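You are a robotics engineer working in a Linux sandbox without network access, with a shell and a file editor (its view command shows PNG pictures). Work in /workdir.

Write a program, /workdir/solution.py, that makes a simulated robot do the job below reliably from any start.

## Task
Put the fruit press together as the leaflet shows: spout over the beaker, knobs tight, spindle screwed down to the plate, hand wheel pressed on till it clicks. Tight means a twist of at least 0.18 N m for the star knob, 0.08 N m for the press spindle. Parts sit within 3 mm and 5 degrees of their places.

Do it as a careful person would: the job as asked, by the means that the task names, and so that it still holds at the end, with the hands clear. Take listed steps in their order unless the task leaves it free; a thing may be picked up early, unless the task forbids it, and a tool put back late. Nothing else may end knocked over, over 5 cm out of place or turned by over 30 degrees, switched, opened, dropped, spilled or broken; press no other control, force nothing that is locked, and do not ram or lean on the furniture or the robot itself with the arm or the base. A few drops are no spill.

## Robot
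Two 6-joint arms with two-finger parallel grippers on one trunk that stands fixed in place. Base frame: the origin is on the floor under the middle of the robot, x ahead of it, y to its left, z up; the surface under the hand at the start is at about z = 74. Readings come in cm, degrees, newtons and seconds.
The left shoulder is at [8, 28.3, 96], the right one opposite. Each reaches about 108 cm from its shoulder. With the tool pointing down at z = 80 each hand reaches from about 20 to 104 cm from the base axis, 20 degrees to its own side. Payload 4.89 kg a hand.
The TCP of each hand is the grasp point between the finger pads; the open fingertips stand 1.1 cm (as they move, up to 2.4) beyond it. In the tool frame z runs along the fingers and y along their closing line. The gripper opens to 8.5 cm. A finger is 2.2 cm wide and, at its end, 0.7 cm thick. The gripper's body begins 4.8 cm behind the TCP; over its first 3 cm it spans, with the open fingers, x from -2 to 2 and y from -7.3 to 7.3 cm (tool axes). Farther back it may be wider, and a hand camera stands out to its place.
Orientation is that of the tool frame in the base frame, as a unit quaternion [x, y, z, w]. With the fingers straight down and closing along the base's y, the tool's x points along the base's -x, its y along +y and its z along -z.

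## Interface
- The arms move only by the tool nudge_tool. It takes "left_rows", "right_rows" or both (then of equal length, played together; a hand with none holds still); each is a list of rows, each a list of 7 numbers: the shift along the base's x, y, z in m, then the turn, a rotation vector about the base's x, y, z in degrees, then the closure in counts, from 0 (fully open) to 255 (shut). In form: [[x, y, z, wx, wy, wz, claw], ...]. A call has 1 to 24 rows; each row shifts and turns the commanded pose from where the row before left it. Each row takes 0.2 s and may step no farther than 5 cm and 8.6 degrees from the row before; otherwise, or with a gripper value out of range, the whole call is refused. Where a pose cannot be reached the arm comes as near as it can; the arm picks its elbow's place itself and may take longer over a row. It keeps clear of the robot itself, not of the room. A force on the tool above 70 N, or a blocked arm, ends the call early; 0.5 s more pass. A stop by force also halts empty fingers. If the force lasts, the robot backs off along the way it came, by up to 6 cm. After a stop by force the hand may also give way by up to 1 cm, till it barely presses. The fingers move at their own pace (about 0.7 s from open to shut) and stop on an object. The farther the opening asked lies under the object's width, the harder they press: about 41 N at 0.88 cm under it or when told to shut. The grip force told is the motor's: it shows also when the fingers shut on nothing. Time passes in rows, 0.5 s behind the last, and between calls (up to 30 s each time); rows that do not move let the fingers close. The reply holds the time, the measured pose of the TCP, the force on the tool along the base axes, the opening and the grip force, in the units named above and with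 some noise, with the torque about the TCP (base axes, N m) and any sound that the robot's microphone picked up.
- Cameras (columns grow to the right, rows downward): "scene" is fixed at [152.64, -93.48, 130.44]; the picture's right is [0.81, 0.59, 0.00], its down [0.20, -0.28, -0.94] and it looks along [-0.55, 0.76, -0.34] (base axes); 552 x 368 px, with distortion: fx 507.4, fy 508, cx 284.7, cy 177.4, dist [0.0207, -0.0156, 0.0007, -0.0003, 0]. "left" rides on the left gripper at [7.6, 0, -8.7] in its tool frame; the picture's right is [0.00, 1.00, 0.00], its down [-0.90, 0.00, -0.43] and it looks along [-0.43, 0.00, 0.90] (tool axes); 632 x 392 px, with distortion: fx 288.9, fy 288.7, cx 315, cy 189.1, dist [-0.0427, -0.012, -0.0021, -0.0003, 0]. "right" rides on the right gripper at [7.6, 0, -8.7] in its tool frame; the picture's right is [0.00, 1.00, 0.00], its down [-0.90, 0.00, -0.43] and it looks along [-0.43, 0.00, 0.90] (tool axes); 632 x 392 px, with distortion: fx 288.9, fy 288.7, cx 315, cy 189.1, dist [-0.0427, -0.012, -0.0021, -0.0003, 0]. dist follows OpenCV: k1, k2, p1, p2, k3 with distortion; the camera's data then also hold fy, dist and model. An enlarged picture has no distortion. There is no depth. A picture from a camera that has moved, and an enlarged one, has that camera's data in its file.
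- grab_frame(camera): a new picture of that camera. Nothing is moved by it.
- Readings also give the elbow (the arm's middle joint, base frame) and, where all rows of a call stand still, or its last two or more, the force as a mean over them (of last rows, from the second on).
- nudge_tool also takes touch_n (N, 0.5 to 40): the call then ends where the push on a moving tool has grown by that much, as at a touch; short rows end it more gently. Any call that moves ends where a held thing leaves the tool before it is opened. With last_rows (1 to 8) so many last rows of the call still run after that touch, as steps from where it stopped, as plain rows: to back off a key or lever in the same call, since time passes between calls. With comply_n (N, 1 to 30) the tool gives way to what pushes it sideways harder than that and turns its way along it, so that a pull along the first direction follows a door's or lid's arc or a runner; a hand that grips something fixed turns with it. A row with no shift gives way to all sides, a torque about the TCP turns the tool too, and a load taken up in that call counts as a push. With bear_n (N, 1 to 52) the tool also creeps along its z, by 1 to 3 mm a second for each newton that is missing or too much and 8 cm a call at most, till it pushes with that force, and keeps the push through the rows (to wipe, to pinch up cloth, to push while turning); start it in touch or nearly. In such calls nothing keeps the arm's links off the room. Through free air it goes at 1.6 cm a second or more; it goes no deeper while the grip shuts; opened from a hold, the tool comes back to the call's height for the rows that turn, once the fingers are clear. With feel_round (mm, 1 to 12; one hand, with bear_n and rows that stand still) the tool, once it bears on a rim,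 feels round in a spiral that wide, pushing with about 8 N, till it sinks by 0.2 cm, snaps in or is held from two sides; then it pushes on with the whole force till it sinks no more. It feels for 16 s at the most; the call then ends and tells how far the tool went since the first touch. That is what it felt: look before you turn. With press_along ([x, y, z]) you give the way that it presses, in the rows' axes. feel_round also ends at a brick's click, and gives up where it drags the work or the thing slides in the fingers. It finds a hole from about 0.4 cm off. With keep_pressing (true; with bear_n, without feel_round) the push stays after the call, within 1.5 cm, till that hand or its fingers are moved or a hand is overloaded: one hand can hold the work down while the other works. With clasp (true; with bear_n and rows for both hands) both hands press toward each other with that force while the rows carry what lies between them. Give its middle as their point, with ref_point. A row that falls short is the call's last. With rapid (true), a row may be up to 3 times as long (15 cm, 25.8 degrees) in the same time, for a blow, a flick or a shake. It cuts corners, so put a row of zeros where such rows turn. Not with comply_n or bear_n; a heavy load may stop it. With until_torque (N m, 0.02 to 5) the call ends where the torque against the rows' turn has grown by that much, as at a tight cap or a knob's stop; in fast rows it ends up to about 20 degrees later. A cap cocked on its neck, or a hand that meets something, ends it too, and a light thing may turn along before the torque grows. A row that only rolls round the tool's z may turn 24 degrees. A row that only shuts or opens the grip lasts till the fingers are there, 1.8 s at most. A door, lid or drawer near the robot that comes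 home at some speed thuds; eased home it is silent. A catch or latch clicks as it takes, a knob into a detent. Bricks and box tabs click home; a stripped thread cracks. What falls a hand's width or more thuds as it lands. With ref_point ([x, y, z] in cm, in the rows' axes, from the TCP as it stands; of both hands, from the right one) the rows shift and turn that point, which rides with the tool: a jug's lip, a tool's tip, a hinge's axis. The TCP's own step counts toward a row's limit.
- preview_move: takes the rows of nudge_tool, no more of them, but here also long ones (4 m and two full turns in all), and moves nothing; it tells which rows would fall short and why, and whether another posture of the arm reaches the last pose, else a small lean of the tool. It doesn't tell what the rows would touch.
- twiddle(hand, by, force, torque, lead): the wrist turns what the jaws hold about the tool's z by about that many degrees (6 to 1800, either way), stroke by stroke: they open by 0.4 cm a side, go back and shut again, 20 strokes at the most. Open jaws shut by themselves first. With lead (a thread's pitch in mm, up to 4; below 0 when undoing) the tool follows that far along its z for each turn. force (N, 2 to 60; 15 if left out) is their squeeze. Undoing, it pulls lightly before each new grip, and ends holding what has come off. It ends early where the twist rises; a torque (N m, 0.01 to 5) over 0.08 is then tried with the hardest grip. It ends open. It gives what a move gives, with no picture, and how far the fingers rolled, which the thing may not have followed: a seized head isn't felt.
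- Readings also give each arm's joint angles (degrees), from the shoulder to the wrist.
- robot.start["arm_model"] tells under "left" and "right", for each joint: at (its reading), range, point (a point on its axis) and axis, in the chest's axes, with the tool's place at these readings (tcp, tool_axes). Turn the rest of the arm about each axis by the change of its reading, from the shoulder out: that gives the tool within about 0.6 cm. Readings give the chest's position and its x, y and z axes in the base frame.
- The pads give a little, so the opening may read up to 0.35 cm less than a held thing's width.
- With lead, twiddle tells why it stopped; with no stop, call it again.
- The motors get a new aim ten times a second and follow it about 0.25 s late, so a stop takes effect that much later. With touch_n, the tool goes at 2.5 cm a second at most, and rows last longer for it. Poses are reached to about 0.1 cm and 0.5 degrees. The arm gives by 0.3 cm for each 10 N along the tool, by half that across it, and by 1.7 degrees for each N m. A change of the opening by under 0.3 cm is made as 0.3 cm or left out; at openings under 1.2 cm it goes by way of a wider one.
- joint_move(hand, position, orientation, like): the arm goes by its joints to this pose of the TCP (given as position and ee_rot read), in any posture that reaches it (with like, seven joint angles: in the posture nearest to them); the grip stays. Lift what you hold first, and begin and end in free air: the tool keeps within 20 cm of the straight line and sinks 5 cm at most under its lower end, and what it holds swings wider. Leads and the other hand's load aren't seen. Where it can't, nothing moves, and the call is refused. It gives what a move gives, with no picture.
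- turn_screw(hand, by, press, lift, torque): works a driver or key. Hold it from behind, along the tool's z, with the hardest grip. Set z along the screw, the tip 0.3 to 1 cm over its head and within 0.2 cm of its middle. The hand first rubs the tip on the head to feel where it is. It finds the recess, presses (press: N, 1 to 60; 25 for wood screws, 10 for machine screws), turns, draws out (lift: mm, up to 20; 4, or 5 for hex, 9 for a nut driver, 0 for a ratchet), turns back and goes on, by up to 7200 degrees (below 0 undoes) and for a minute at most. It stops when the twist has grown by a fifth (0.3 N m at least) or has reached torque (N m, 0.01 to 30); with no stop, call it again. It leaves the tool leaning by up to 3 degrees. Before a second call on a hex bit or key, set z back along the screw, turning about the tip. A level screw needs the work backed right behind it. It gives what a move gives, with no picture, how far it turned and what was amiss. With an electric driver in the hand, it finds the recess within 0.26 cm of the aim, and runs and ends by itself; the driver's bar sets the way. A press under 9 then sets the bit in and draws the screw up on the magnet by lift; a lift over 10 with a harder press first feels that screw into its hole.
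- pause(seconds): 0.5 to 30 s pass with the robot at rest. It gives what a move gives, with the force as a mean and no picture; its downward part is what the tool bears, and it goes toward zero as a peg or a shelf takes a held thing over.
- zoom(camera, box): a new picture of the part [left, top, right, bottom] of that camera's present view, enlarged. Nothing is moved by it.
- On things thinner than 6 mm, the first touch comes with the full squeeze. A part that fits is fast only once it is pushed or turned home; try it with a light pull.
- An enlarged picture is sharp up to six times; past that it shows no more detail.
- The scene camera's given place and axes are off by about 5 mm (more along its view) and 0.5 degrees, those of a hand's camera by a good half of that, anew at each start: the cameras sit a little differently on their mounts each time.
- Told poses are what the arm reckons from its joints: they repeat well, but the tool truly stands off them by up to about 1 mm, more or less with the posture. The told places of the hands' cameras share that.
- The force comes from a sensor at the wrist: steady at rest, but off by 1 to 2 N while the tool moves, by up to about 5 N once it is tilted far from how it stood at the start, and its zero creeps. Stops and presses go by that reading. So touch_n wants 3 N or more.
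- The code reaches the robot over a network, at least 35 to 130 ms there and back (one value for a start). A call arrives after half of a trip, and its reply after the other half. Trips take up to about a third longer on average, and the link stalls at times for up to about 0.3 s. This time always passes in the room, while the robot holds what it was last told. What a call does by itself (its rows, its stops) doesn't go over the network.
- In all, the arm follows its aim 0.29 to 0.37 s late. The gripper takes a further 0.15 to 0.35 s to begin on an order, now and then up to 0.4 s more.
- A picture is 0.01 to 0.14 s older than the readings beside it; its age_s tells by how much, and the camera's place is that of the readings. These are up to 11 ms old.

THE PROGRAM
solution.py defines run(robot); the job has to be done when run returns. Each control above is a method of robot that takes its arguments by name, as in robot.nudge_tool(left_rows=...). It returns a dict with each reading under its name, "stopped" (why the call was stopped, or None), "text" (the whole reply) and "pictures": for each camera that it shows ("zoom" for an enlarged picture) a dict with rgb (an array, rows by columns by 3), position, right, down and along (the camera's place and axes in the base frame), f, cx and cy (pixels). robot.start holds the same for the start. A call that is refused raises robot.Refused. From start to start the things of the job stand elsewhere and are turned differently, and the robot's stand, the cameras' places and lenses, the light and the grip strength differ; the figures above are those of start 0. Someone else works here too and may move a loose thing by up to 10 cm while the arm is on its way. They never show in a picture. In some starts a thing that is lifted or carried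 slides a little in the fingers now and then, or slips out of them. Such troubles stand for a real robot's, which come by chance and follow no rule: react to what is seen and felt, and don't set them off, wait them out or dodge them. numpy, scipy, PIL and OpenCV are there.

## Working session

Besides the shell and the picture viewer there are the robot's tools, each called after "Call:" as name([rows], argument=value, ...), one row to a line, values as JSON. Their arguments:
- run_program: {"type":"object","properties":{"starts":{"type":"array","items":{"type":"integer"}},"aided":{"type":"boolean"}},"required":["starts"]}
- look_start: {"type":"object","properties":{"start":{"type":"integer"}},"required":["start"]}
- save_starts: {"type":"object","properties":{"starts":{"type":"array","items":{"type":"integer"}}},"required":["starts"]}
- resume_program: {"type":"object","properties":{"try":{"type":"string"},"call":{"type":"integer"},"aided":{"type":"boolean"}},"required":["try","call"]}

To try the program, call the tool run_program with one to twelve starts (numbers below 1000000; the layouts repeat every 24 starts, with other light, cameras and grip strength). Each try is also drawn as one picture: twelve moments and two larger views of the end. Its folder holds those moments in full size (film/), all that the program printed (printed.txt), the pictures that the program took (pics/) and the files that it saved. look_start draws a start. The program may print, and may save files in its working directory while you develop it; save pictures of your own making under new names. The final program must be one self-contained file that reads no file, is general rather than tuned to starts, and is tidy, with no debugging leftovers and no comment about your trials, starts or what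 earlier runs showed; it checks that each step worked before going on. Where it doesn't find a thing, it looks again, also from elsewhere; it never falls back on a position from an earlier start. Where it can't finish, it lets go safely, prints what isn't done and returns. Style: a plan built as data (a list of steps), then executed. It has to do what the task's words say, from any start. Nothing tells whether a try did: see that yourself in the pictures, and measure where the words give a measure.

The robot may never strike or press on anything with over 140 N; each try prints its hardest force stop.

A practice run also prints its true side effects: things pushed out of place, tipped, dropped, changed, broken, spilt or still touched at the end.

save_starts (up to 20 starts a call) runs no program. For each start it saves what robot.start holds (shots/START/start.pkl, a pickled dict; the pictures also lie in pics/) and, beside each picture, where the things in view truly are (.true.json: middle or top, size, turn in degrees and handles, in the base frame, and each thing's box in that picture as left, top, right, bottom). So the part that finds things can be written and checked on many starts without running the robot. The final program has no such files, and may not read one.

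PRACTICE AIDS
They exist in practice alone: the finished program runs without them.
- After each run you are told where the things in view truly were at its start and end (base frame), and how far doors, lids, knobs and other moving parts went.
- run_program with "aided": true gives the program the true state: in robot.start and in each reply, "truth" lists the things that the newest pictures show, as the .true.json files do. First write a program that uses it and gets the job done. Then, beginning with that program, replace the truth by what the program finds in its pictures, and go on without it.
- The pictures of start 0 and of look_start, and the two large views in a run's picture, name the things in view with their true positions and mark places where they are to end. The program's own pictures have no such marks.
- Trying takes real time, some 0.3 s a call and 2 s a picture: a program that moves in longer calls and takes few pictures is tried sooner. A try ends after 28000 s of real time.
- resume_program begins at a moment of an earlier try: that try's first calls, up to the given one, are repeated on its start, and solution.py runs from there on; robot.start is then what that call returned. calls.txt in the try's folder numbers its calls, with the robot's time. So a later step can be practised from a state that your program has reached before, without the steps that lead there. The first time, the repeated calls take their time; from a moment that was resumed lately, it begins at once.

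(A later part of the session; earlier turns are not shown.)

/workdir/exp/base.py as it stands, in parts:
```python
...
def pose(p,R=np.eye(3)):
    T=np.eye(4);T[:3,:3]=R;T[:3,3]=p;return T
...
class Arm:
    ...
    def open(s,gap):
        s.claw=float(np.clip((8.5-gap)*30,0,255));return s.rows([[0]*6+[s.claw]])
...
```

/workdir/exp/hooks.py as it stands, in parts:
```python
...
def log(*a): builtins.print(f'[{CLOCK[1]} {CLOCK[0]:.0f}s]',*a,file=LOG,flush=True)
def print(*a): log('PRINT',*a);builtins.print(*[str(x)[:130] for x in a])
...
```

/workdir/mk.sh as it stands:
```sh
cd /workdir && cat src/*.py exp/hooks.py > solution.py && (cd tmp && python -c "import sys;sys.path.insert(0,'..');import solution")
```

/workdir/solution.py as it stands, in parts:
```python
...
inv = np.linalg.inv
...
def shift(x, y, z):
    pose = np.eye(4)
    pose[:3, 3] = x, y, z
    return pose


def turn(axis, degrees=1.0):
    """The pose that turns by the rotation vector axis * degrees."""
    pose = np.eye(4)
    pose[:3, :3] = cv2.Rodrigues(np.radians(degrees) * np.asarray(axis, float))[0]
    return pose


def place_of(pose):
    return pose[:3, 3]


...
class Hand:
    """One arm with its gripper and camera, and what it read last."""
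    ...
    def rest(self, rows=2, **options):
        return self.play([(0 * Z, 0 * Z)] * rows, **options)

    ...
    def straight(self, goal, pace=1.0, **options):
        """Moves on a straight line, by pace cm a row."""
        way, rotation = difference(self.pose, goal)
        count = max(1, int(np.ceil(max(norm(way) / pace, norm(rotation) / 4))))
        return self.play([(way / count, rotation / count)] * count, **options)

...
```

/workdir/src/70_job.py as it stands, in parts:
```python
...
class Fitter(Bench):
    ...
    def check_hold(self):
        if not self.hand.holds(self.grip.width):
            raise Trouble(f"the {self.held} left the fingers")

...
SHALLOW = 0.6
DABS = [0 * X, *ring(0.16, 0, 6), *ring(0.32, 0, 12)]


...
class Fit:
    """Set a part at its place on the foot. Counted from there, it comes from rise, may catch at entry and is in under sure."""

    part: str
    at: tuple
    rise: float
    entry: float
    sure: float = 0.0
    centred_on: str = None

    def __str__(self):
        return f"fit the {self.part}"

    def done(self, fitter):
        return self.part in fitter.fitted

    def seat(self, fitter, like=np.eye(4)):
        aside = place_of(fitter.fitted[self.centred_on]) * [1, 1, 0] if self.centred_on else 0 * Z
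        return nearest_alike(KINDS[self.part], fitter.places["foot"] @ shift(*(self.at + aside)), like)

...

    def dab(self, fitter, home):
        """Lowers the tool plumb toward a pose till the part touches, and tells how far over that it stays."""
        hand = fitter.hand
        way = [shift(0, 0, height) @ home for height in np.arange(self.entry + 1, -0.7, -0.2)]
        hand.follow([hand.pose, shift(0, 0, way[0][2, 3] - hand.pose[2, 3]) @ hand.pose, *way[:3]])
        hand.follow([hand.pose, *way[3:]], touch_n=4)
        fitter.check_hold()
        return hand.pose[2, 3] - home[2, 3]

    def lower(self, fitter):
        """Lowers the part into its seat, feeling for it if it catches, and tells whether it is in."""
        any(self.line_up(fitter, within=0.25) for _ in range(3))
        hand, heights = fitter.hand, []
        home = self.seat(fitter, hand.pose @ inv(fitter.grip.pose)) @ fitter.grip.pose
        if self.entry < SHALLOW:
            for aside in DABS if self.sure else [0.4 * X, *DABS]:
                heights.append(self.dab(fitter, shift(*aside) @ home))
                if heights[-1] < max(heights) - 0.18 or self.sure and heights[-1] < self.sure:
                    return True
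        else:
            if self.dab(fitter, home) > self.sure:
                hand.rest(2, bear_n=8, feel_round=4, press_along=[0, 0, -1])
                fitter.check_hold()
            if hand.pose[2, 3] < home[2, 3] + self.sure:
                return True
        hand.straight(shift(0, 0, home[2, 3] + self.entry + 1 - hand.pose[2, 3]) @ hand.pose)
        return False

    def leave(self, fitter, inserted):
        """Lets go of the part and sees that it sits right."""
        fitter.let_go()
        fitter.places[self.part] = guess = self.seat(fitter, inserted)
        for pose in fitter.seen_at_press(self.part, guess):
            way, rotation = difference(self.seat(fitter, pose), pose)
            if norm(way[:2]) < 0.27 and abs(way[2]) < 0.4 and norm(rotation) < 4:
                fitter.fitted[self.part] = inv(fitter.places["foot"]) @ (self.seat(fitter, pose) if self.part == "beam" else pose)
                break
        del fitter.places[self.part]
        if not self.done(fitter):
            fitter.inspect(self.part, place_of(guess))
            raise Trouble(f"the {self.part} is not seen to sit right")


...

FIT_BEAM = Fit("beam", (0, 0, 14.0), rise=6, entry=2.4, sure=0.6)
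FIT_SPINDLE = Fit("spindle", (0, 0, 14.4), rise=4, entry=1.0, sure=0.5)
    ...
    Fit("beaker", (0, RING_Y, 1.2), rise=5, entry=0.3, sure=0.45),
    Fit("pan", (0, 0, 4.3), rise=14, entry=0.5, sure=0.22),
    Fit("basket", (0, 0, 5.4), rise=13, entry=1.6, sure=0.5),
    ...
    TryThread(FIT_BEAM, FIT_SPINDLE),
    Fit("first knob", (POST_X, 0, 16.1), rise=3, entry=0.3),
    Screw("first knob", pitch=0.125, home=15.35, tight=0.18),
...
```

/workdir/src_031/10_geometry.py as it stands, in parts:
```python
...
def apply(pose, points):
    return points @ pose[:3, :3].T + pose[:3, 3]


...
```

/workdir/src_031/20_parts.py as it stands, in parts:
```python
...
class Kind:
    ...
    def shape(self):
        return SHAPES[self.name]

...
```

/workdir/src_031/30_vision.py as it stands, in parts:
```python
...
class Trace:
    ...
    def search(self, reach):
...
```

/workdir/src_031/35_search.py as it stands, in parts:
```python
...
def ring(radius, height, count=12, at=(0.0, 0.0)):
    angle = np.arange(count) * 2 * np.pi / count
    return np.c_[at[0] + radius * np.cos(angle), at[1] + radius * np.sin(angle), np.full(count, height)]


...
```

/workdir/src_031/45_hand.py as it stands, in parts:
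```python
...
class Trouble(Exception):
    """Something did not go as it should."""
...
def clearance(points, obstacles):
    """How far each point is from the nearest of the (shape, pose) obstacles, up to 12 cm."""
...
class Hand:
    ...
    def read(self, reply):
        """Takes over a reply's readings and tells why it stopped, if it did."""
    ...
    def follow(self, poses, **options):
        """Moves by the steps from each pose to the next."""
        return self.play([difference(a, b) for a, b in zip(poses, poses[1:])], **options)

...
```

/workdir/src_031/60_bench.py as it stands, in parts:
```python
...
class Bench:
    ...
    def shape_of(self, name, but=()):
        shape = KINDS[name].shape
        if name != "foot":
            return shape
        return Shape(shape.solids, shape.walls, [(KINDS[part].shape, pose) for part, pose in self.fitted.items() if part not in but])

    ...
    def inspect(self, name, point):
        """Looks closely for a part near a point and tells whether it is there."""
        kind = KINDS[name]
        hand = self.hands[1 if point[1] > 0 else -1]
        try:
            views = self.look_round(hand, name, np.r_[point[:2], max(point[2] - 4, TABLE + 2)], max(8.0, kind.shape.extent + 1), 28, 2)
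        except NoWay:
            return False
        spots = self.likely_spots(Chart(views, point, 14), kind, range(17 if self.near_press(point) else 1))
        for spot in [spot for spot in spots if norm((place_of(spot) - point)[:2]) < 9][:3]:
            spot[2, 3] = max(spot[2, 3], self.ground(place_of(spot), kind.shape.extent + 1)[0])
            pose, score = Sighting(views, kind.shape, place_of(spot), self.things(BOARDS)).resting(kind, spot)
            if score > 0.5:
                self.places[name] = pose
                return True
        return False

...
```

View /workdir/runs/032_start38/film.png

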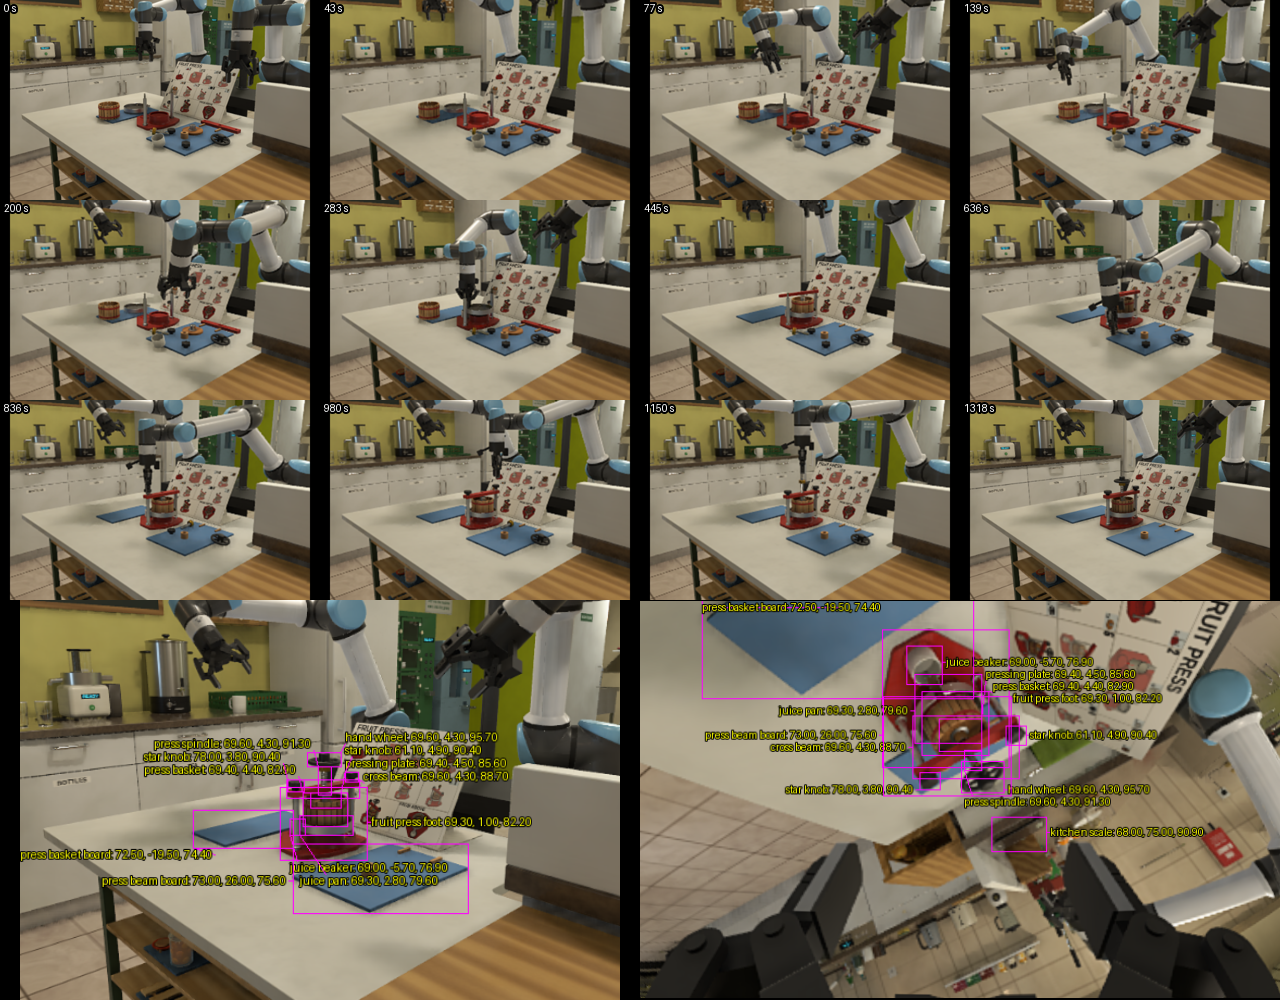

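```bash
cd /workdir && sed -n 281,400p runs/032_start38/log.txt | grep -v " fit \(foot\|wide\|narrow\|knob\|wheel\|spindle\)" | cut -c1-330
```

```text
[219 372s] ===== fit the beam real 753 cpu 85
[219 372s] fetch beam 
[219 372s] pick beam cost 10.1 side 1 pitch 15 w 3.0 gc 5.8 
[221 377s]   . l 16  [54.03 31.57 81.53] g 4.43 0 F [-0.2  0.3  0.2] M [-0.05 -0.05  0.04] q 125.6 -99.7
[222 377s]   fit beam 1 sc 0.88 moved [-0.03 -0.08 -0.04] [0.19 0.03 0.03] 
[223 380s]   . l 5 {'touch_n': 4} [54.18 30.27 76.75] g 4.43 0 F [0.5 0.3 0.4] M [-0.03  0.04  0.02] q 126.9 -97.4
[224 382s]   . l 1  [54.17 30.27 76.75] g 2.99 46 F [0.1 0.3 0.4] M [-0.03  0.04  0.04] q 127.0 -97.4
[225 384s]   . l 4 {'touch_n': 12} [54.19 30.24 80.75] g 2.99 46 F [ 0.3  0.2 -2.5] M [ 0.03  0.02 -0.02] q 125.9 -97.5
[225 384s] carry 
[227 389s]   . l 17  [67.96  3.77 96.74] g 2.99 46 F [ 0.1  0.6 -2. ] M [-0.08  0.06 -0.01] q 84.5 21.4
[228 390s]   . l 1  [67.96  3.79 96.75] g 2.99 46 F [ 0.1  0.4 -2.3] M [-0.05  0.04  0.  ] q 84.4 21.3
[230 390s]   fit beam 2 sc 0.70 moved [-0.03  0.04  0.1 ] [-0.07 -0.31 -0.44] 
[230 390s]   fit beam 2 sc 0.77 moved [-0.02 -0.02  0.09] [-3.43 -0.42 -0.43] 
[230 390s]   fit beam 2 sc 0.77 moved [ 0.03 -0.02 -0.1 ] [-3.43 -0.42 -0.43] 
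[230 390s]   fit beam 2 sc 0.77 moved [-0.11 -0.02 -0.1 ] [-3.36  3.57 -0.57] 
[230 390s]   fit beam 2 sc 0.77 moved [ 0.13 -0.02  0.08] [-3.35 -4.38 -0.31] 
[230 390s] hold beam t3.7  foot 
[231 392s]   . l 1  [68.07  3.73 96.69] g 2.99 46 F [ 0.9  1.  -2.2] M [-0.14  0.14 -0.03] q 82.1 22.8
[232 394s]   . l 3 {'touch_n': 6} [67.99  3.67 94.14] g 2.99 46 F [ 0.7  0.1 -1.3] M [-0.04  0.17  0.02] q 84.1 22.8
[232 394s] lower 
[233 394s]   . l 1  [68.    3.66 94.14] g 2.99 46 F [ 0.8  0.1 -1.3] M [-0.05  0.18  0.02] q 84.1 22.8
[235 394s]   fit beam 2 sc 0.75 moved [-0.03  0.01 -0.03] [-0.08  0.18  0.22] 
[235 394s]   fit beam 2 sc 0.75 moved [-0.03  0.01 -0.03] [-0.36  0.2   0.24] 
[235 394s]   fit beam 2 sc 0.75 moved [-0.03  0.01 -0.03] [-0.36  0.2   0.24] 
[235 394s]   fit beam 2 sc 0.76 moved [-0.4  -0.01  0.12] [-0.37  4.17  0.45] 
[235 394s]   fit beam 2 sc 0.75 moved [ 0.36  0.02 -0.19] [-0.37 -3.79 -0.01] 
[235 394s] hold beam t0.2  foot 
[236 397s]   . l 4  [68.    3.66 93.7 ] g 2.99 46 F [ 0.4  0.4 -1.7] M [-0.09  0.11 -0.01] q 84.2 22.7
[237 399s]   . l 18 {'touch_n': 4} [67.96  3.73 93.03] g 2.99 46 F [ 0.7  0.8 -0.8] M [-0.16  0.1  -0.04] q 85.7 22.7 stopped in row 6 (left hand): the force on the tool changed by as much as was asked; the commanded pose now lies on the row's line, as far along as the tool got
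[237 399s] dab 2.32 [-0.05  0.05  2.32]
[238 403s]   . l 2 {'bear_n': 8, 'feel_round': 4, 'press_along': [0, 0, -1]} [67.78  3.73 91.62] g 2.99 46 F [1.3 0.3 0.1] M [-0.14  0.16  0.  ] q 90.2 22.8 the left tool went since the first touch: [-0.21, 0.01, -1.24] stopped in row 2 (left hand): it sank and bears again, or is held from two sides; the commanded pose is now th
[239 405s]   . l 3  [67.81  3.74 94.12] g 2.99 46 F [ 0.6  0.5 -2.5] M [-0.06  0.11 -0.03] q 88.6 22.8
[239 405s] lower 
[240 406s]   . l 1  [67.81  3.74 94.1 ] g 2.99 46 F [ 0.5  0.3 -2.5] M [-0.05  0.09 -0.02] q 88.6 22.8
[242 406s]   fit beam 2 sc 0.72 moved [-0.02  0.    0.1 ] [-0.07 -2.14  0.2 ] 
[242 406s]   fit beam 2 sc 0.73 moved [-0.02  0.01  0.09] [ 0.   -2.4   0.09] 
[242 406s]   fit beam 2 sc 0.73 moved [-0.15  0.01  0.09] [-0.01  1.6   0.32] 
[242 406s]   fit beam 2 sc 0.73 moved [ 0.05  0.02 -0.1 ] [ 0.   -2.39  0.1 ] 
[242 406s]   fit beam 2 sc 0.46 moved [-0.24 -0.06  0.15] [-2.16  4.27 -0.12] 
[242 406s] hold beam t7.4  foot 
[243 408s]   . l 2 {'touch_n': 6} [68.07  3.64 94.08] g 2.99 46 F [ 0.2  0.4 -1.8] M [-0.09  0.1  -0.02] q 82.4 22.0
[244 409s]   . l 1  [68.09  3.63 94.11] g 2.99 46 F [ 0.2  0.1 -1.7] M [-0.06  0.09 -0.01] q 82.3 22.0
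[246 409s]   fit beam 2 sc 0.76 moved [ 0.11 -0.    0.02] [-0.   -0.33 -0.21] 
[246 409s]   fit beam 2 sc 0.77 moved [ 0.11 -0.01  0.02] [-0.33 -0.37 -0.25] 
[246 409s]   fit beam 2 sc 0.76 moved [-0.09 -0.   -0.02] [-0.32 -0.37 -0.24] 
[246 409s]   fit beam 2 sc 0.76 moved [-0.21 -0.   -0.01] [-0.25  3.62  0.01] 
[246 409s]   fit beam 2 sc 0.76 moved [ 0.24 -0.01 -0.  ] [-0.39 -4.36 -0.49] 
[246 409s] hold beam t0.3  foot 
[247 412s]   . l 4  [68.12  3.63 93.72] g 2.99 46 F [-0.2  0.3 -2. ] M [-0.05  0.01  0.  ] q 82.3 22.9
[248 414s]   . l 18 {'touch_n': 4} [68.09  3.69 93.09] g 2.99 46 F [ 0.1  0.3 -1.5] M [-0.1   0.05  0.03] q 83.2 22.4 stopped in row 6 (left hand): the force on the tool changed by as much as was asked; the commanded pose now lies on the row's line, as far along as the tool got
[248 414s] dab 2.36 [0.02 0.02 2.36]
[249 418s]   . l 2 {'bear_n': 8, 'feel_round': 4, 'press_along': [0, 0, -1]} [67.92  3.69 91.66] g 2.99 45 F [ 0.2 -0.6  1. ] M [-0.1   0.25  0.05] q 87.6 22.8 the left tool went since the first touch: [-0.15, -0.01, -1.21] stopped in row 2 (left hand): it sank and bears again, or is held from two sides; the commanded pose is no
[250 419s]   . l 3  [68.05  3.78 92.84] g 2.99 46 F [  1.9   0.6 -37.2] M [ 0.    0.32 -0.01] q 86.2 22.7
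[250 419s] lower 
[251 420s]   . l 1  [67.92  3.7  93.97] g 2.99 46 F [  1.1   0.2 -34.9] M [ 0.04 -0.06  0.06] q 86.2 22.8
[255 420s] PRINT fit the beam: the foot is not where it was seen
[256 426s] ===== fit the beam real 910 cpu 94
[257 428s]   . l 4  [67.91  3.75 94.15] g 2.99 46 F [ -0.7   1.4 -31.7] M [-0.07 -0.11  0.08] q 86.3 22.9
[258 429s]   . l 3 {'touch_n': 12} [68.09  3.62 96.49] g 0.0 34 F [ 0.2  0.2 -0.2] M [-0.03  0.01  0.  ] q 85.3 22.4 stopped in row 2 (left hand): the held thing left the tool; the commanded pose is now the measured one
[258 429s] let_go
[259 431s]   . l 1  [68.07  3.68 96.31] g 4.43 0 F [ 0.3  0.4 -0.1] M [-0.04  0.    0.01] q 85.5 22.4
[260 432s]   . l 4  [ 66.56   3.49 101.09] g 4.43 0 F [0.  0.5 0.2] M [-0.1  -0.02 -0.02] q 83.8 23.0
[260 432s] take_stock 
[262 436s]   . l 14  [ 68.    35.3  124.41] g 8.53 0 F [ 1.1 -0.2  0.1] M [0.02 0.1  0.  ] q 53.7 -99.5
[264 439s]   . r 8  [ 67.9  -35.24 124.37] g 8.53 0 F [ 0.1  0.5 -0.4] M [-0.07  0.02  0.02] q 53.8 -99.2
[266 445s]   . l 24  [ 67.97  10.72 124.38] g 8.53 0 F [ 0.7  0.6 -0.3] M [-0.08  0.1   0.04] q 26.1 108.9
[267 446s]   . l 1  [ 67.96  10.73 124.4 ] g 8.53 0 F [ 0.4  0.8 -0.2] M [-0.13  0.07  0.05] q 26.1 108.8
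[271 452s]   . l 24  [ 68.09  35.23 124.53] g 8.53 0 F [ 0.  -0.2  0.1] M [0.01 0.   0.02] q 53.2 -99.6
[272 453s]   . l 1  [ 68.09  35.23 124.53] g 8.53 0 F [ 0.1 -0.3  0. ] M [0.02 0.02 0.  ] q 53.2 -99.4
[276 459s]   . r 24  [ 68.02 -10.72 124.44] g 8.53 0 F [0.8 0.8 0.5] M [-0.12  0.14 -0.02] q 25.2 108.5
[277 460s]   . r 1  [ 68.01 -10.73 124.46] g 8.53 0 F [0.8 0.9 0.7] M [-0.13  0.14 -0.01] q 25.2 108.3
[281 466s]   . r 24  [ 67.98 -35.27 124.5 ] g 8.53 0 F [-0.7  0.5  0.2] M [-0.08 -0.09  0.  ] q 53.2 -99.2
[282 467s]   . r 1  [ 67.99 -35.27 124.47] g 8.53 0 F [-0.5  0.5  0.2] M [-0.08 -0.07  0.01] q 53.3 -99.0
[284 467s] inspect beam 
[284 467s] look_round  beam    
[286 486s]   . l 7  [ 66.86  38.38 114.08] g 8.53 0 F [-0.4 -0.8  0.2] M [ 0.12 -0.09  0.09] q 83.3 -146.9
[288 490s]   . r 15  [77.44 -3.64 94.1 ] g 8.53 0 F [-0.3  0.   0.1] M [-0.01 -0.04  0.03] q 51.4 -104.6
[291 494s]   . r 13  [70.05 -4.69 93.07] g 8.53 0 F [ 0.9  1.4 -0.7] M [-0.12  0.05 -0.02] q 93.2 -10.8
[292 494s]   settle beam sc 0.44 [71.18  0.43 82.66] y122.1 t0.3 
[292 494s]   settle beam sc 0.51 [71.8   0.44 82.47] y125.6 t31.1 
[292 494s] fetch beam 
[292 494s] pick beam cost 6.6 side -1 pitch 15 w 3.0 gc 2.5 
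[294 507s]   . r 14  [71.56 -5.25 88.33] g 4.68 0 F [-0.9  0.4  4.5] M [-0.01 -0.02  0.05] q 96.2 -114.0
[295 507s]   fit beam 1 sc 0.24 moved [0.27 0.17 0.  ] [-0.    0.01 -0.79] 
[295 507s] PRINT fit the beam: the beam is not where it was seen
[296 508s] ===== fit the beam real 1059 cpu 121
[296 508s] fetch beam 
```

```bash
cd /workdir && sed -n 400,476p runs/032_start38/log.txt | grep -v " fit \(wide\|narrow\|knob\|wheel\|spindle\|beam\)" | cut -c1-190 | tail -42; python - <<'E'
import glob,re
for f in sorted(glob.glob('runs/02[1-6]*/log.txt')+glob.glob('runs/032*/log.txt')):
    on=False;out=[]
    for l in open(f):
        if '=====' in l: on='fit the beam' in l
        if on:
            if '] dab' in l: out.append('dab'+l.split()[3])
            m=re.search(r'first touch: (\[.*?\])',l)
            if m: out.append(m.group(1).replace(' ',''))
            if 'PRINT' in l: out.append('!')
    print(f[5:-8],*out)
E
```

```text
[325 558s]   . r 9  [72.13 -6.73 93.06] g 8.53 0 F [ 0.6  0.4 -0.8] M [0.02 0.03 0.06] q 88.8 -45.2
[326 558s]   settle beam sc 0.46 [67.27 -0.74 88.51] y127.3 t19.6 
[326 558s]   settle beam sc 0.43 [67.57 -0.47 85.78] y124.1 t2.3 
[326 558s]   settle beam sc 0.42 [69.18  1.59 83.46] y125.2 t26.3 
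[326 558s] inspect beam 
[326 558s] look_round  beam    
[328 573s]   . r 4  [61.77 -3.69 94.12] g 8.53 0 F [0.2 0.3 0. ] M [-0.03  0.03  0.01] q 92.6 -38.9
[331 575s]   . r 6  [59.31  6.93 91.97] g 8.53 0 F [1.9 1.4 1.5] M [-0.06  0.36 -0.17] q 68.2 -13.9
[332 575s]   settle beam sc 0.45 [66.78 -1.25 86.8 ] y125.4 t0.0 
[332 575s]   settle beam sc 0.70 [66.66 -1.09 86.89] y132.1 t9.1 
[332 575s] pick beam cost 1.0 side -1 pitch 0 w 3.0 gc 0.0 
[334 590s]   . r 20  [67.05 -2.11 93.96] g 4.43 0 F [-0.1  0.1  0.1] M [-0.03  0.01  0.02] q 74.2 67.5
[336 592s]   . r 5 {'touch_n': 4} [66.9  -1.41 89.02] g 4.43 0 F [-0.2 -0.1 -0.1] M [ 0.01 -0.01  0.03] q 77.6 68.0
[337 594s]   . r 1  [66.87 -1.44 89.03] g 2.99 46 F [-1.2 -0.7 -0.2] M [-0.02  0.    0.11] q 77.6 67.8
[338 597s]   . r 6 {'touch_n': 12} [66.81 -1.43 94.98] g 2.99 46 F [-0.3  0.2 -2. ] M [-0.05 -0.02  0.  ] q 73.5 68.0
[338 597s] carry 
[340 600s]   . r 7  [69.4   4.65 96.18] g 2.99 46 F [ 0.1  0.7 -1.7] M [-0.11  0.04  0.01] q 57.3 27.9
[341 600s]   . r 1  [69.41  4.64 96.19] g 2.99 46 F [ 0.1  0.5 -1.8] M [-0.08  0.04  0.01] q 57.3 27.9
[343 600s]   fit foot 2 sc 0.76 moved [ 0.13 -0.18  0.  ] [ 0.    0.   -2.31] 
[343 600s]   fit foot 1 sc 0.76 moved [-0.    0.11 -0.14] [ 0.02  0.01 -0.  ] 
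[343 600s]   fit foot 1 sc 0.88 moved [-0.01 -0.1  -0.07] [-0.01  0.07  0.05] 
[343 600s] hold beam t3.1  foot 
[344 603s]   . r 2  [69.41  4.45 96.23] g 2.99 46 F [ 0.   1.1 -1.5] M [-0.15  0.05  0.02] q 54.5 31.2
[345 605s]   . r 3 {'touch_n': 6} [69.43  4.36 93.5 ] g 2.99 46 F [ 0.2  1.  -1.3] M [-0.15  0.07  0.01] q 57.2 31.1
[345 605s] lower 
[346 606s]   . r 1  [69.43  4.36 93.52] g 2.99 46 F [ 0.1  0.6 -1.3] M [-0.09  0.06  0.01] q 57.2 31.1
[348 606s]   fit foot 2 sc 0.80 moved [ 0.01 -0.    0.  ] [ 0.   0.  -0.1] 
[348 606s]   fit foot 1 sc 0.79 moved [ 0.03  0.09 -0.07] [0.01 0.   0.01] 
[348 606s]   fit foot 1 sc 0.90 moved [-0.01 -0.09 -0.07] [-0.01  0.07  0.06] 
[348 606s] hold beam t0.2  foot 
[349 608s]   . r 4  [69.47  4.38 93.15] g 2.99 46 F [ 0.3  0.7 -1.6] M [-0.1   0.08  0.02] q 58.0 30.9
[350 612s]   . r 18 {'touch_n': 4} [69.42  4.44 90.23] g 2.99 46 F [ 0.5  0.5 -1.7] M [-0.06  0.12  0.08] q 59.9 31.5 stopped in row 17 (right hand): the force on the tool changed by as much
[350 612s] dab 0.09 [-0.01  0.04  0.09]
[350 612s] leave  
[350 612s] let_go
[351 614s]   . r 1  [69.42  4.44 90.24] g 4.46 0 F [0.4 0.3 0.5] M [-0.05  0.11  0.01] q 59.8 31.5
[352 615s]   . r 4  [69.4   4.73 95.16] g 4.46 0 F [ 0.2  0.6 -0.1] M [-0.09  0.08 -0.02] q 55.1 31.7
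[353 616s]   . r 1  [69.4   4.73 95.2 ] g 4.46 0 F [-0.1  0.4 -0.4] M [-0.06  0.03 -0.02] q 55.1 31.7
[355 616s]   fit foot 2 sc 0.74 moved [-0.02  0.05  0.02] [ 0.    0.   -0.05] 
[355 616s]   fit foot 1 sc 0.81 moved [ 0.01  0.05 -0.06] [-0.    0.05 -0.01] 
[355 616s]   fit foot 1 sc 0.91 moved [-0.   -0.11 -0.04] [0.01 0.05 0.05] 
[356 618s] ===== try the beam's thread real 1276 cpu 154
021_start0
021_start10
021_start14
021_start17 [0.09,-0.16,-2.42]
021_start2 [0.08,0.0,-0.02]
021_start20
021_start22
021_start4
022_start0
022_start10
022_start11
022_start13
022_start17
022_start19
022_start2
022_start20
022_start21
022_start23
022_start4
022_start9 dab0.07
023_start0 dab-0.29
023_start10 dab0.04
023_start11 dab0.07
023_start17 dab0.02
023_start2 dab0.08
023_start20
023_start21 dab0.03
023_start4 dab0.09
024_start1 ! dab0.06
024_start12 dab2.11 [0.14,-0.05,-0.02]
024_start15 dab0.11
024_start3 dab0.06
024_start5 dab0.06
024_start6 dab0.02
024_start7 dab0.08
024_start8 dab0.08
025_start10 dab0.04
025_start13 dab0.06
025_start14 dab0.08
025_start16 dab-0.08
025_start18 dab2.34 [0.0,0.22,-2.42]
025_start19 dab0.00
025_start23 dab0.08
025_start8 dab0.07
026_start14
032_start24 dab2.34 [0.05,0.02,-0.04]
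032_start25 dab0.06
032_start26 dab-0.00
032_start27 dab0.01
032_start28 ! dab0.08
032_start29 dab0.03
032_start38 dab2.32 [-0.21,0.01,-1.24] dab2.36 [-0.15,-0.01,-1.21] ! ! dab0.09
032_start44 dab0.01
```

```bash
cd /workdir && sed -n 233,238p runs/032_start38/calls.txt; cat src/*.py > solution.py; cat >> solution.py <<'E'

def run(robot):
    h=Hand(robot,'left',1);h.asked=0
    top=h.pose;c=shift(71.06,3.7,0)@turn(Z,-1)
    def dab(x,y,w):
        p=shift(0,0,-.5)@c@shift(x,y,0)@turn(Z,w)@inv(c)@top
        h.straight(p);h.rest(2);e=place_of(h.pose)-place_of(p)
        h.straight(shift(0,0,-1.4)@h.pose,.2,touch_n=4);z=h.pose[2,3]-top[2,3]+3.4
        s=h.straight(shift(0,0,p[2,3]-h.pose[2,3])@h.pose,.4,touch_n=10)
        return '%.2f'%z+'!'*bool(s)
    for w in (0,-.6,.6):
        for x in (-.2,-.1,0,.1):
            print(w,x,[dab(x,y,w) for y in (-.2,-.1,0,.1,.2)])
E
```

```text
233 394.5 s nudge_tool
234 394.7 s zoom
235 394.8 s zoom
236 397.3 s nudge_tool
237 399.2 s nudge_tool
238 403.3 s nudge_tool
```

Call:
resume_program(try="runs/032_start38", call=233, aided=true)

```text
start 38: the program ran to its end; ended at 712 s after 241 calls; force stops 0; side effects: press beam is still touched; picture: runs/033_start38/film.png
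truly, at the start (base frame, cm): fruit press foot middle [71.0, 0.4, 82.2], turned -1.0 degrees; juice beaker middle [89.4, 23.8, 76.3], turned -137.0 degrees; juice pan middle [65.7, -20.0, 76.1], turned -89.0 degrees; press basket middle [84.2, -20.0, 78.3], turned -140.0 degrees; pressing plate middle [69.2, 23.6, 76.4], turned 9.0 degrees; cross beam middle [54.3, 27.2, 74.7], turned 92.0 degrees; star knob middle [77.5, 18.8, 75.8], turned 90.0 degrees; star knob middle [83.7, 33.0, 75.8], turned 73.0 degrees; press spindle middle [82.4, 16.5, 76.0], turned -176.0 degrees; hand wheel middle [68.5, 38.0, 76.0], turned 30.0 degrees; kitchen scale tare button middle [59.4, 69.5, 91.9], slid to -0.0 (shut 0.0, open 0.2); press beam board middle [73.0, 26.0, 75.6], turned 90.0 degrees; press basket board middle [72.6, -19.5, 74.4], turned 92.0 degrees; kitchen scale middle [68.0, 75.0, 90.9], turned -90.0 degrees; fruit press leaflet middle [43.0, 4.6, 87.3], turned 90.0 degrees
truly, at the end (base frame, cm): fruit press foot middle [71.0, 0.4, 82.2], turned -1.0 degrees; juice beaker middle [70.9, -6.3, 76.9], turned -138.0 degrees; juice pan middle [71.1, 2.1, 79.6], turned -1.0 degrees; press basket middle [71.1, 3.7, 82.9], turned -67.0 degrees; pressing plate middle [71.2, 3.7, 85.6], turned 14.0 degrees; cross beam middle [71.1, 3.9, 91.6], turned -180.0 degrees; star knob middle [77.5, 18.8, 75.8], turned 90.0 degrees; star knob middle [83.7, 33.0, 75.8], turned 73.0 degrees; press spindle middle [82.4, 16.5, 76.0], turned -176.0 degrees; hand wheel middle [68.5, 38.0, 76.0], turned 30.0 degrees; fruit press leaflet middle [43.0, 4.6, 87.3], turned 90.0 degrees; press beam board middle [73.0, 26.0, 75.6], turned 90.0 degrees; press basket board middle [72.5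, -19.5, 74.4], turned 92.0 degrees
truly, parts that move: kitchen scale tare button slides from 0 (shut) to 2 (open) mm: -0 at the start, -0 to -0 on the way, -0 at the end
0 -0.2 ['2.44', '2.47', '2.45', '2.49', '2.49']
0 -0.1 ['2.36', '2.24', '2.32', '2.35', '2.49']
0 0 ['2.37', '1.54', '2.21', '2.42', '2.48']
0 0.1 ['1.56', '1.48', '2.33', '2.38', '2.48']
-0.6 -0.2 ['2.44', '2.47', '2.47', '2.49', '2.47']
-0.6 -0.1 ['1.67', '1.73', '2.35', '2.46', '2.47']
-0.6 0 ['1.46', '1.46', '2.39', '2.46', '2.45']
-0.6 0.1 ['1.52', '1.42', '2.37', '2.49', '2.44']
0.6 -0.2 ['2.47', '2.41', '2.44', '2.44', '2.46']
0.6 -0.1 ['2.48', '2.42', '2.38', '2.45', '2.42']
0.6 0 ['2.34', '2.43', '2.34', '2.37', '2.28']
0.6 0.1 ['2.39', '2.35', '2.28', '2.19', '2.22']
```

```bash
cd /workdir && python - <<'E'
p='src/70_job.py';s=open(p).read()
def sub(a,b):
    global s
    assert s.count(a)==1,a
    s=s.replace(a,b)
sub('''DABS = [0 * X, *ring(0.16, 0, 6), *ring(0.32, 0, 12)]
''','''ROUND_DABS = [shift(*aside) for aside in (0 * X, *ring(0.16, 0, 6), *ring(0.32, 0, 12))]
STUD_DABS = [shift(0.4, 0, 0), *ROUND_DABS]  # The first one misses on purpose: it tells the height of the stud's top.
TWISTED_DABS = [aside @ turn(Z, twist) for twist in (0, -0.6, 0.6) for aside in ROUND_DABS[:7]]
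''')
sub('''    """Set a part at its place on the foot. Counted from there, it comes from rise, may catch at entry and is in under sure."""
''','''    """Set a part at its place on the foot. Counted from there, it comes from rise, may catch at entry and is in under sure.

    If it catches, it is tried at the offsets in dabs or, with none, slid round under a light push.
    """
''')
sub('''    sure: float = 0.0
    centred_on''','''    sure: float = -np.inf
    dabs: list = ()
    centred_on''')
sub('''        hand = fitter.hand
        way = [shift(0, 0, height) @ home for height in np.arange(self.entry + 1, -0.7, -0.2)]
        hand.follow([hand.pose, shift(0, 0, way[0][2, 3] - hand.pose[2, 3]) @ hand.pose, *way[:3]])
        hand.follow([hand.pose, *way[3:]], touch_n=4)
''','''        hand = fitter.hand
        way = [shift(0, 0, height) @ home for height in np.arange(self.entry + 1, -0.7, -0.2)]
        self.back_out(hand, home)
        hand.follow([hand.pose, *way[:3]])
        hand.follow([hand.pose, *way[3:]], touch_n=4)
''')
sub('''    def dab(self, fitter, home):
''','''    def back_out(self, hand, home):
        """Raises the tool till the part is clear of its seat."""
        rise = home[2, 3] + self.entry + 1 - hand.pose[2, 3]
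        if rise > 0.3 and hand.straight(shift(0, 0, rise) @ hand.pose, touch_n=12):
            fitter.check_hold()
            raise Trouble(f"the {self.part} is caught")

    def dab(self, fitter, home):
'''.replace("            fitter.check_hold()\n",""))
i=s.index("        home = self.seat(fitter, hand.pose @ inv(fitter.grip.pose)) @ fitter.grip.pose");j=s.index("    def leave(self")
s=s[:i]+'''        seat = self.seat(fitter, hand.pose @ inv(fitter.grip.pose))
        home = seat @ fitter.grip.pose
        for aside in self.dabs:
            heights.append(self.dab(fitter, seat @ aside @ fitter.grip.pose))
            if heights[-1] < self.sure or self.entry < SHALLOW and heights[-1] < max(heights) - 0.18:
                return True
        if not self.dabs and self.dab(fitter, home) > self.sure:
            hand.rest(2, bear_n=8, feel_round=4, press_along=[0, 0, -1])
            fitter.check_hold()
        if hand.pose[2, 3] < home[2, 3] + self.sure:
            return True
        self.back_out(hand, home)
        return False

'''+s[j:]
sub('rise=6, entry=2.4, sure=0.6)','rise=6, entry=2.4, sure=0.6, dabs=TWISTED_DABS)')
sub('entry=0.5, sure=0.22)','entry=0.5, sure=0.22, dabs=ROUND_DABS)')
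s=s.replace('rise=3, entry=0.3)','rise=3, entry=0.3, dabs=STUD_DABS)')
open(p,'w').write(s)
p='src/60_bench.py';s=open(p).read()
sub('''            if score > 0.5:
                self.places[name] = pose
''','''            buried = clearance(apply(pose, kind.shape.corners), [(self.shape_of("foot"), self.places["foot"])]).min() < -0.8
            if score > 0.5 and not buried:
                self.places[name] = pose
''')
open(p,'w').write(s)
E
sh mk.sh
awk '/===== fit the pan/{on=1} /===== fit the basket/{on=0} on' runs/032_start27/log.txt | grep -v " fit \| 8.5[0-9] " | cut -c1-170 | head -60
python - <<'E'
import glob,re,collections
R=collections.defaultdict(list)
for f in sorted(glob.glob('/workdir/runs/02[3-6]*/log.txt')+glob.glob('/workdir/runs/03[12]*/log.txt')):
    part=None;out=collections.defaultdict(list)
    for l in open(f):
        if '=====' in l: part=l.split('=====')[1].split(' real')[0].split()[-1]
        if '] dab' in l: out[part].append(l.split()[3])
        m=re.search(r'first touch: (\[.*?\])',l)
        if m: out[part].append(m.group(1).replace(' ',''))
    for p,v in out.items():
        if len(v)>(4 if p=='knob' else 1): R[p].append(f[14:-8]+': '+' '.join(v))
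for p in R:
    if p!='beam': print(p,*R[p],sep='\n  ')
E
```

```text
[146 247s] fetch pan 
[146 247s] pick pan cost 1.3 side -1 pitch 0 w 0.45 gc 0.0 
[150 258s]   . r 24  [ 82.6  -30.53  83.44] g 1.83 0 F [-0.4  0.2 -0.1] M [-0.01 -0.05 -0.01] q 68.8 89.6
[151 259s]   . r 1  [ 82.6  -30.53  83.42] g 1.83 0 F [-0.6  0.1  0. ] M [-0.01 -0.08  0.  ] q 68.9 89.6
[153 262s]   . r 5 {'touch_n': 4} [ 82.5  -30.54  78.33] g 1.83 0 F [-0.4 -0.2  0.3] M [ 0.04 -0.07  0.02] q 71.5 89.6
[154 263s]   . r 1  [ 82.49 -30.57  78.34] g 0.45 43 F [-0.5 -0.5  0.2] M [-0.05 -0.07  0.07] q 71.4 89.3
[155 265s]   . r 4 {'touch_n': 12} [ 82.57 -30.54  82.41] g 0.45 43 F [-0.9  0.  -2.8] M [ 0.02 -0.32  0.  ] q 69.9 89.4
[155 265s] carry 
[157 267s]   . r 24  [ 82.69 -30.56 100.01] g 0.0 33 F [-0.6 -0.3 -0.4] M [ 0.03 -0.1  -0.01] q 56.5 89.4 stopped in row 5 (right hand): the held thing left the tool; the
[159 270s]   . r 4  [ 82.68 -30.55 100.  ] g 0.0 33 F [-0.7  0.2 -0.2] M [-0.02 -0.12  0.  ] q 56.4 89.4
[159 270s] fetch pan 
[159 270s] take_stock 
[180 296s] inspect pan 
[180 296s] look_round  pan    
[188 312s]   settle pan sc 0.76 [ 83.41 -30.3   74.78] y-76.1 t0.2 
[188 312s] inspect spindle 
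[188 312s] look_round  spindle    
[196 339s]   settle spindle sc 0.62 [83.78 19.87 75.33] y38.4 t81.1 
[196 339s] pick pan cost 2.2 side -1 pitch 0 w 0.45 gc 0.0 
[200 353s]   . r 12  [ 77.06 -29.22  83.45] g 1.92 0 F [-0.2 -0.5  0. ] M [ 0.07 -0.03  0.01] q 81.3 -81.8
[202 356s]   . r 6 {'touch_n': 4} [ 77.08 -29.26  78.41] g 1.92 0 F [-0.4 -0.1 -0.5] M [ 0.01 -0.08  0.02] q 82.7 -81.3
[203 357s]   . r 1  [ 77.08 -29.27  78.42] g 0.48 44 F [ 0.1  0.  -0.4] M [-0.07 -0.05 -0.01] q 82.8 -81.2
[204 359s]   . r 4 {'touch_n': 12} [ 77.03 -29.29  82.42] g 0.48 44 F [-0.4  0.3 -2.5] M [0.01 0.08 0.  ] q 81.2 -81.4
[204 359s] carry 
[206 361s]   . r 24  [ 77.05 -29.36  94.46] g 0.0 36 F [-0.5  0.  -0.7] M [ 0.   -0.05 -0.02] q 74.1 -81.4 stopped in row 4 (right hand): the held thing left the tool; th
[208 363s]   . r 4  [ 77.05 -29.35  94.46] g 0.0 36 F [-0.8  0.1 -0.6] M [-0.02 -0.1  -0.01] q 74.1 -81.4
[208 363s] fetch pan 
[208 363s] take_stock 
[232 396s] inspect pan 
[232 396s] look_round  pan    
[240 411s]   settle pan sc 0.77 [ 78.82 -31.79  74.84] y-73.1 t0.5 
[240 411s] pick pan cost 1.4 side -1 pitch 0 w 0.45 gc 0.0 
[242 432s]   . r 17  [ 84.08 -28.11  83.49] g 1.83 0 F [-1.  -0.3 -0.4] M [ 0.05 -0.14  0.01] q 64.9 -124.7
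[244 435s]   . r 5 {'touch_n': 4} [ 84.07 -28.09  78.47] g 1.83 0 F [-0.8 -0.1  0.1] M [ 0.02 -0.12  0.02] q 66.7 -124.7
[245 437s]   . r 1  [ 84.08 -28.11  78.46] g 0.48 43 F [-0.1 -0.2 -0.1] M [-0.05 -0.05  0.06] q 66.3 -124.9
[246 439s]   . r 4 {'touch_n': 12} [ 84.04 -28.12  82.48] g 0.48 43 F [-0.6 -0.1 -3. ] M [ 0.12 -0.19 -0.04] q 65.3 -124.8
[246 439s] carry 
[248 445s]   . r 24  [ 60.24 -24.02 114.94] g 0.36 42 F [-0.4 -0.5 -2.8] M [-0.06 -0.02 -0.01] q 79.2 29.3
[249 447s]   . r 9  [73.57 -5.97 95.91] g 0.36 42 F [-1.  -0.3 -2.8] M [-0.02 -0.02  0.  ] q 63.0 90.0
[250 448s]   . r 1  [73.56 -6.   95.94] g 0.36 42 F [-1.  -0.1 -2.6] M [-0.04 -0.01  0.  ] q 63.0 89.9
[252 448s] hold pan t0.9  foot 
[253 451s]   . r 2  [73.63 -5.64 95.9 ] g 0.36 42 F [-0.4  0.  -2.9] M [-0.06  0.1  -0.03] q 62.6 95.3
[254 457s]   . r 13 {'touch_n': 6} [73.57 -5.7  83.7 ] g 0.36 42 F [-0.4 -0.1 -2.5] M [-0.01  0.1   0.01] q 71.2 95.7
[254 457s] lower 
[255 458s]   . r 1  [73.58 -5.7  83.7 ] g 0.36 42 F [-0.7 -0.1 -2.6] M [-0.02  0.06  0.01] q 71.2 95.7
[257 458s] hold pan t0.2  foot 
[258 461s]   . r 4  [73.58 -5.54 83.23] g 0.36 42 F [-0.2  0.1 -2.5] M [-0.04  0.1  -0.02] q 71.2 95.8
[259 464s]   . r 8 {'touch_n': 4} [73.54 -5.55 82.06] g 0.36 41 F [-0.8 -0.4 -1.5] M [ 0.01  0.01 -0.02] q 72.1 96.2 stopped in row 8 (right hand): the force on the tool 
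[259 464s] dab -0.13 [-0.02  0.04 -0.13]
[259 464s] leave  
[259 464s] let_go
[260 465s]   . r 1  [73.54 -5.55 82.07] g 1.89 0 F [-0.6 -0.5  0. ] M [ 0.07 -0.09 -0.02] q 72.0 96.2
[261 467s]   . r 4  [73.48 -5.57 87.08] g 1.89 0 F [-0.8  0.2 -0.8] M [-0.02 -0.12 -0.04] q 69.9 96.2
[262 468s]   . r 1  [73.49 -5.57 87.07] g 1.89 0 F [-0.7  0.2 -0.8] M [-0.02 -0.1  -0.04] q 69.8 96.2
beaker
  023_start0: 0.51 0.82 0.54
knob
  023_start0: 0.39 0.39 0.39 0.40 0.13 0.39 0.36 0.39 0.39 0.15
  023_start2: 0.27 0.20 0.27 0.25 0.08 0.30 -0.01
  023_start21: 0.30 0.27 0.27 0.27 0.26 0.01 0.26 0.01
  024_start15: 0.29 -0.05 0.48 0.49 0.49 0.50 0.50 0.50 0.49 0.50 0.48 0.49 0.49 0.51 0.51 0.48 0.52 0.48 0.49 0.21
  025_start18: 0.26 0.26 0.26 0.26 -0.02 0.30 0.07
  025_start19: 0.29 0.29 0.28 0.30 0.30 0.28 0.05 0.33 0.06
  025_start8: 0.27 0.00 0.19 0.20 0.18 0.19 -0.09
  031_start8: 0.30 0.03 0.22 0.22 0.23 0.20 -0.07
  032_start28: 0.23 0.14 0.08 0.06 0.19 0.16 0.18 0.18 0.15 0.14 0.13 0.15 0.14 0.13 0.16 0.13 0.14 0.12 0.13 0.13 0.29 0.24 0.28 0.19 0.03 0.31 0.07
  032_start38: 0.17 0.17 0.20 -0.09 0.28 0.10
wheel
  023_start0: 0.93 [0.0,-0.02,-0.74]
  023_start11: 0.78 [-0.01,0.04,0.0]
  024_start1: 0.66 [-0.05,0.12,0.03]
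  025_start23: 0.68 [-0.12,0.06,0.04]
  026_start14: 0.77 [0.11,0.1,0.02]
  031_start8: 0.69 [-0.06,0.09,0.02]
spindle
  023_start17: 0.79 [0.16,-0.11,-0.04]
  023_start21: 0.66 [0.19,0.07,-0.06]
  025_start14: -0.60 -0.61 -0.57 -0.58 -0.57 -0.54
  031_start8: 0.67 [-0.39,0.04,-0.03]
  032_start25: 0.75 [-0.11,0.04,-0.06]
plate
  024_start6: 2.25 [-0.22,-0.1,-0.22]
  025_start18: 2.04 [0.28,-0.06,-0.09]
thread
  026_start14: -0.59 1.40 [-0.03,0.06,-0.12]
  032_start38: -0.65 0.14
```

```bash
cd /workdir; sh mk.sh; sed -n '/^SHALLOW/,/^class TryThread/p' src/70_job.py
```

```text
SHALLOW = 0.6
ROUND_DABS = [shift(*aside) for aside in (0 * X, *ring(0.16, 0, 6), *ring(0.32, 0, 12))]
STUD_DABS = [shift(0.4, 0, 0), *ROUND_DABS]  # The first one misses on purpose: it tells the height of the stud's top.
TWISTED_DABS = [aside @ turn(Z, twist) for twist in (0, -0.6, 0.6) for aside in ROUND_DABS[:7]]


@dataclass
class Find:
    """Find the foot and all parts."""

    def __str__(self):
        return "find the parts"

    def done(self, fitter):
        return fitter.calibrated

    def do(self, fitter):
        fitter.take_stock(PARTS)


@dataclass
class Fit:
    """Set a part at its place on the foot. Counted from there, it comes from rise, may catch at entry and is in under sure.

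    If it catches, it is tried at the offsets in dabs or, with none, slid round under a light push.
    """

    part: str
    at: tuple
    rise: float
    entry: float
    sure: float = -np.inf
    dabs: list = ()
    centred_on: str = None

    def __str__(self):
        return f"fit the {self.part}"

    def done(self, fitter):
        return self.part in fitter.fitted

    def seat(self, fitter, like=np.eye(4)):
        aside = place_of(fitter.fitted[self.centred_on]) * [1, 1, 0] if self.centred_on else 0 * Z
        return nearest_alike(KINDS[self.part], fitter.places["foot"] @ shift(*(self.at + aside)), like)

    def station(self, fitter):
        return fitter.station(self.part, self.seat(fitter), self.rise, watched=True)

    def do(self, fitter):
        fitter.fetch(self.part, self.station(fitter))
        self.leave(fitter, self.insert(fitter))

    def insert(self, fitter):
        """Brings the held part into its seat and tells its pose there."""
        fitter.carry([self.station(fitter)])
        self.line_up(fitter)
        if not any(self.lower(fitter) for _ in range(3)):
            raise Trouble(f"the {self.part} does not go in")
        return fitter.hand.pose @ inv(fitter.grip.pose)

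    def line_up(self, fitter, within=0.0):
        """Brings the part, as it is seen, just over its seat, unless it is within so much of that. Tells whether it was."""
        pose = fitter.measure_hold()
        hand, seat = fitter.hand, self.seat(fitter, pose)
        way = place_of(pose) - place_of(seat)
        if norm(way[:2]) + tilt_of(pose) / 20 < within:
            return True
        if way[2] > self.entry + 2:
            hand.straight(shift(0, 0, way[2]) @ seat @ fitter.grip.pose)
        hand.straight(shift(0, 0, self.entry + 1) @ seat @ fitter.grip.pose, touch_n=6)
        return False

    def back_out(self, hand, home):
        """Raises the tool till the part is clear of its seat."""
        rise = home[2, 3] + self.entry + 1 - hand.pose[2, 3]
        if rise > 0.3 and hand.straight(shift(0, 0, rise) @ hand.pose, touch_n=12):
            raise Trouble(f"the {self.part} is caught")

    def dab(self, fitter, home):
        """Lowers the tool plumb toward a pose till the part touches, and tells how far over that it stays."""
        hand = fitter.hand
        way = [shift(0, 0, height) @ home for height in np.arange(self.entry + 1, -0.7, -0.2)]
        self.back_out(hand, home)
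        hand.follow([hand.pose, *way[:3]])
        hand.follow([hand.pose, *way[3:]], touch_n=4)
        fitter.check_hold()
        return hand.pose[2, 3] - home[2, 3]

    def lower(self, fitter):
        """Lowers the part into its seat, feeling for it if it catches, and tells whether it is in."""
        any(self.line_up(fitter, within=0.25) for _ in range(3))
        hand, heights = fitter.hand, []
        seat = self.seat(fitter, hand.pose @ inv(fitter.grip.pose))
        home = seat @ fitter.grip.pose
        for aside in self.dabs:
            heights.append(self.dab(fitter, seat @ aside @ fitter.grip.pose))
            if heights[-1] < self.sure or self.entry < SHALLOW and heights[-1] < max(heights) - 0.18:
                return True
        if not self.dabs and self.dab(fitter, home) > self.sure:
            hand.rest(2, bear_n=8, feel_round=4, press_along=[0, 0, -1])
            fitter.check_hold()
        if hand.pose[2, 3] < home[2, 3] + self.sure:
            return True
        self.back_out(hand, home)
        return False

    def leave(self, fitter, inserted):
        """Lets go of the part and sees that it sits right."""
        fitter.let_go()
        fitter.places[self.part] = guess = self.seat(fitter, inserted)
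        for pose in fitter.seen_at_press(self.part, guess):
            way, rotation = difference(self.seat(fitter, pose), pose)
            if norm(way[:2]) < 0.27 and abs(way[2]) < 0.4 and norm(rotation) < 4:
                fitter.fitted[self.part] = inv(fitter.places["foot"]) @ (self.seat(fitter, pose) if self.part == "beam" else pose)
                break
        del fitter.places[self.part]
        if not self.done(fitter):
            fitter.inspect(self.part, place_of(guess))
            raise Trouble(f"the {self.part} is not seen to sit right")


@dataclass
class TryThread:
```

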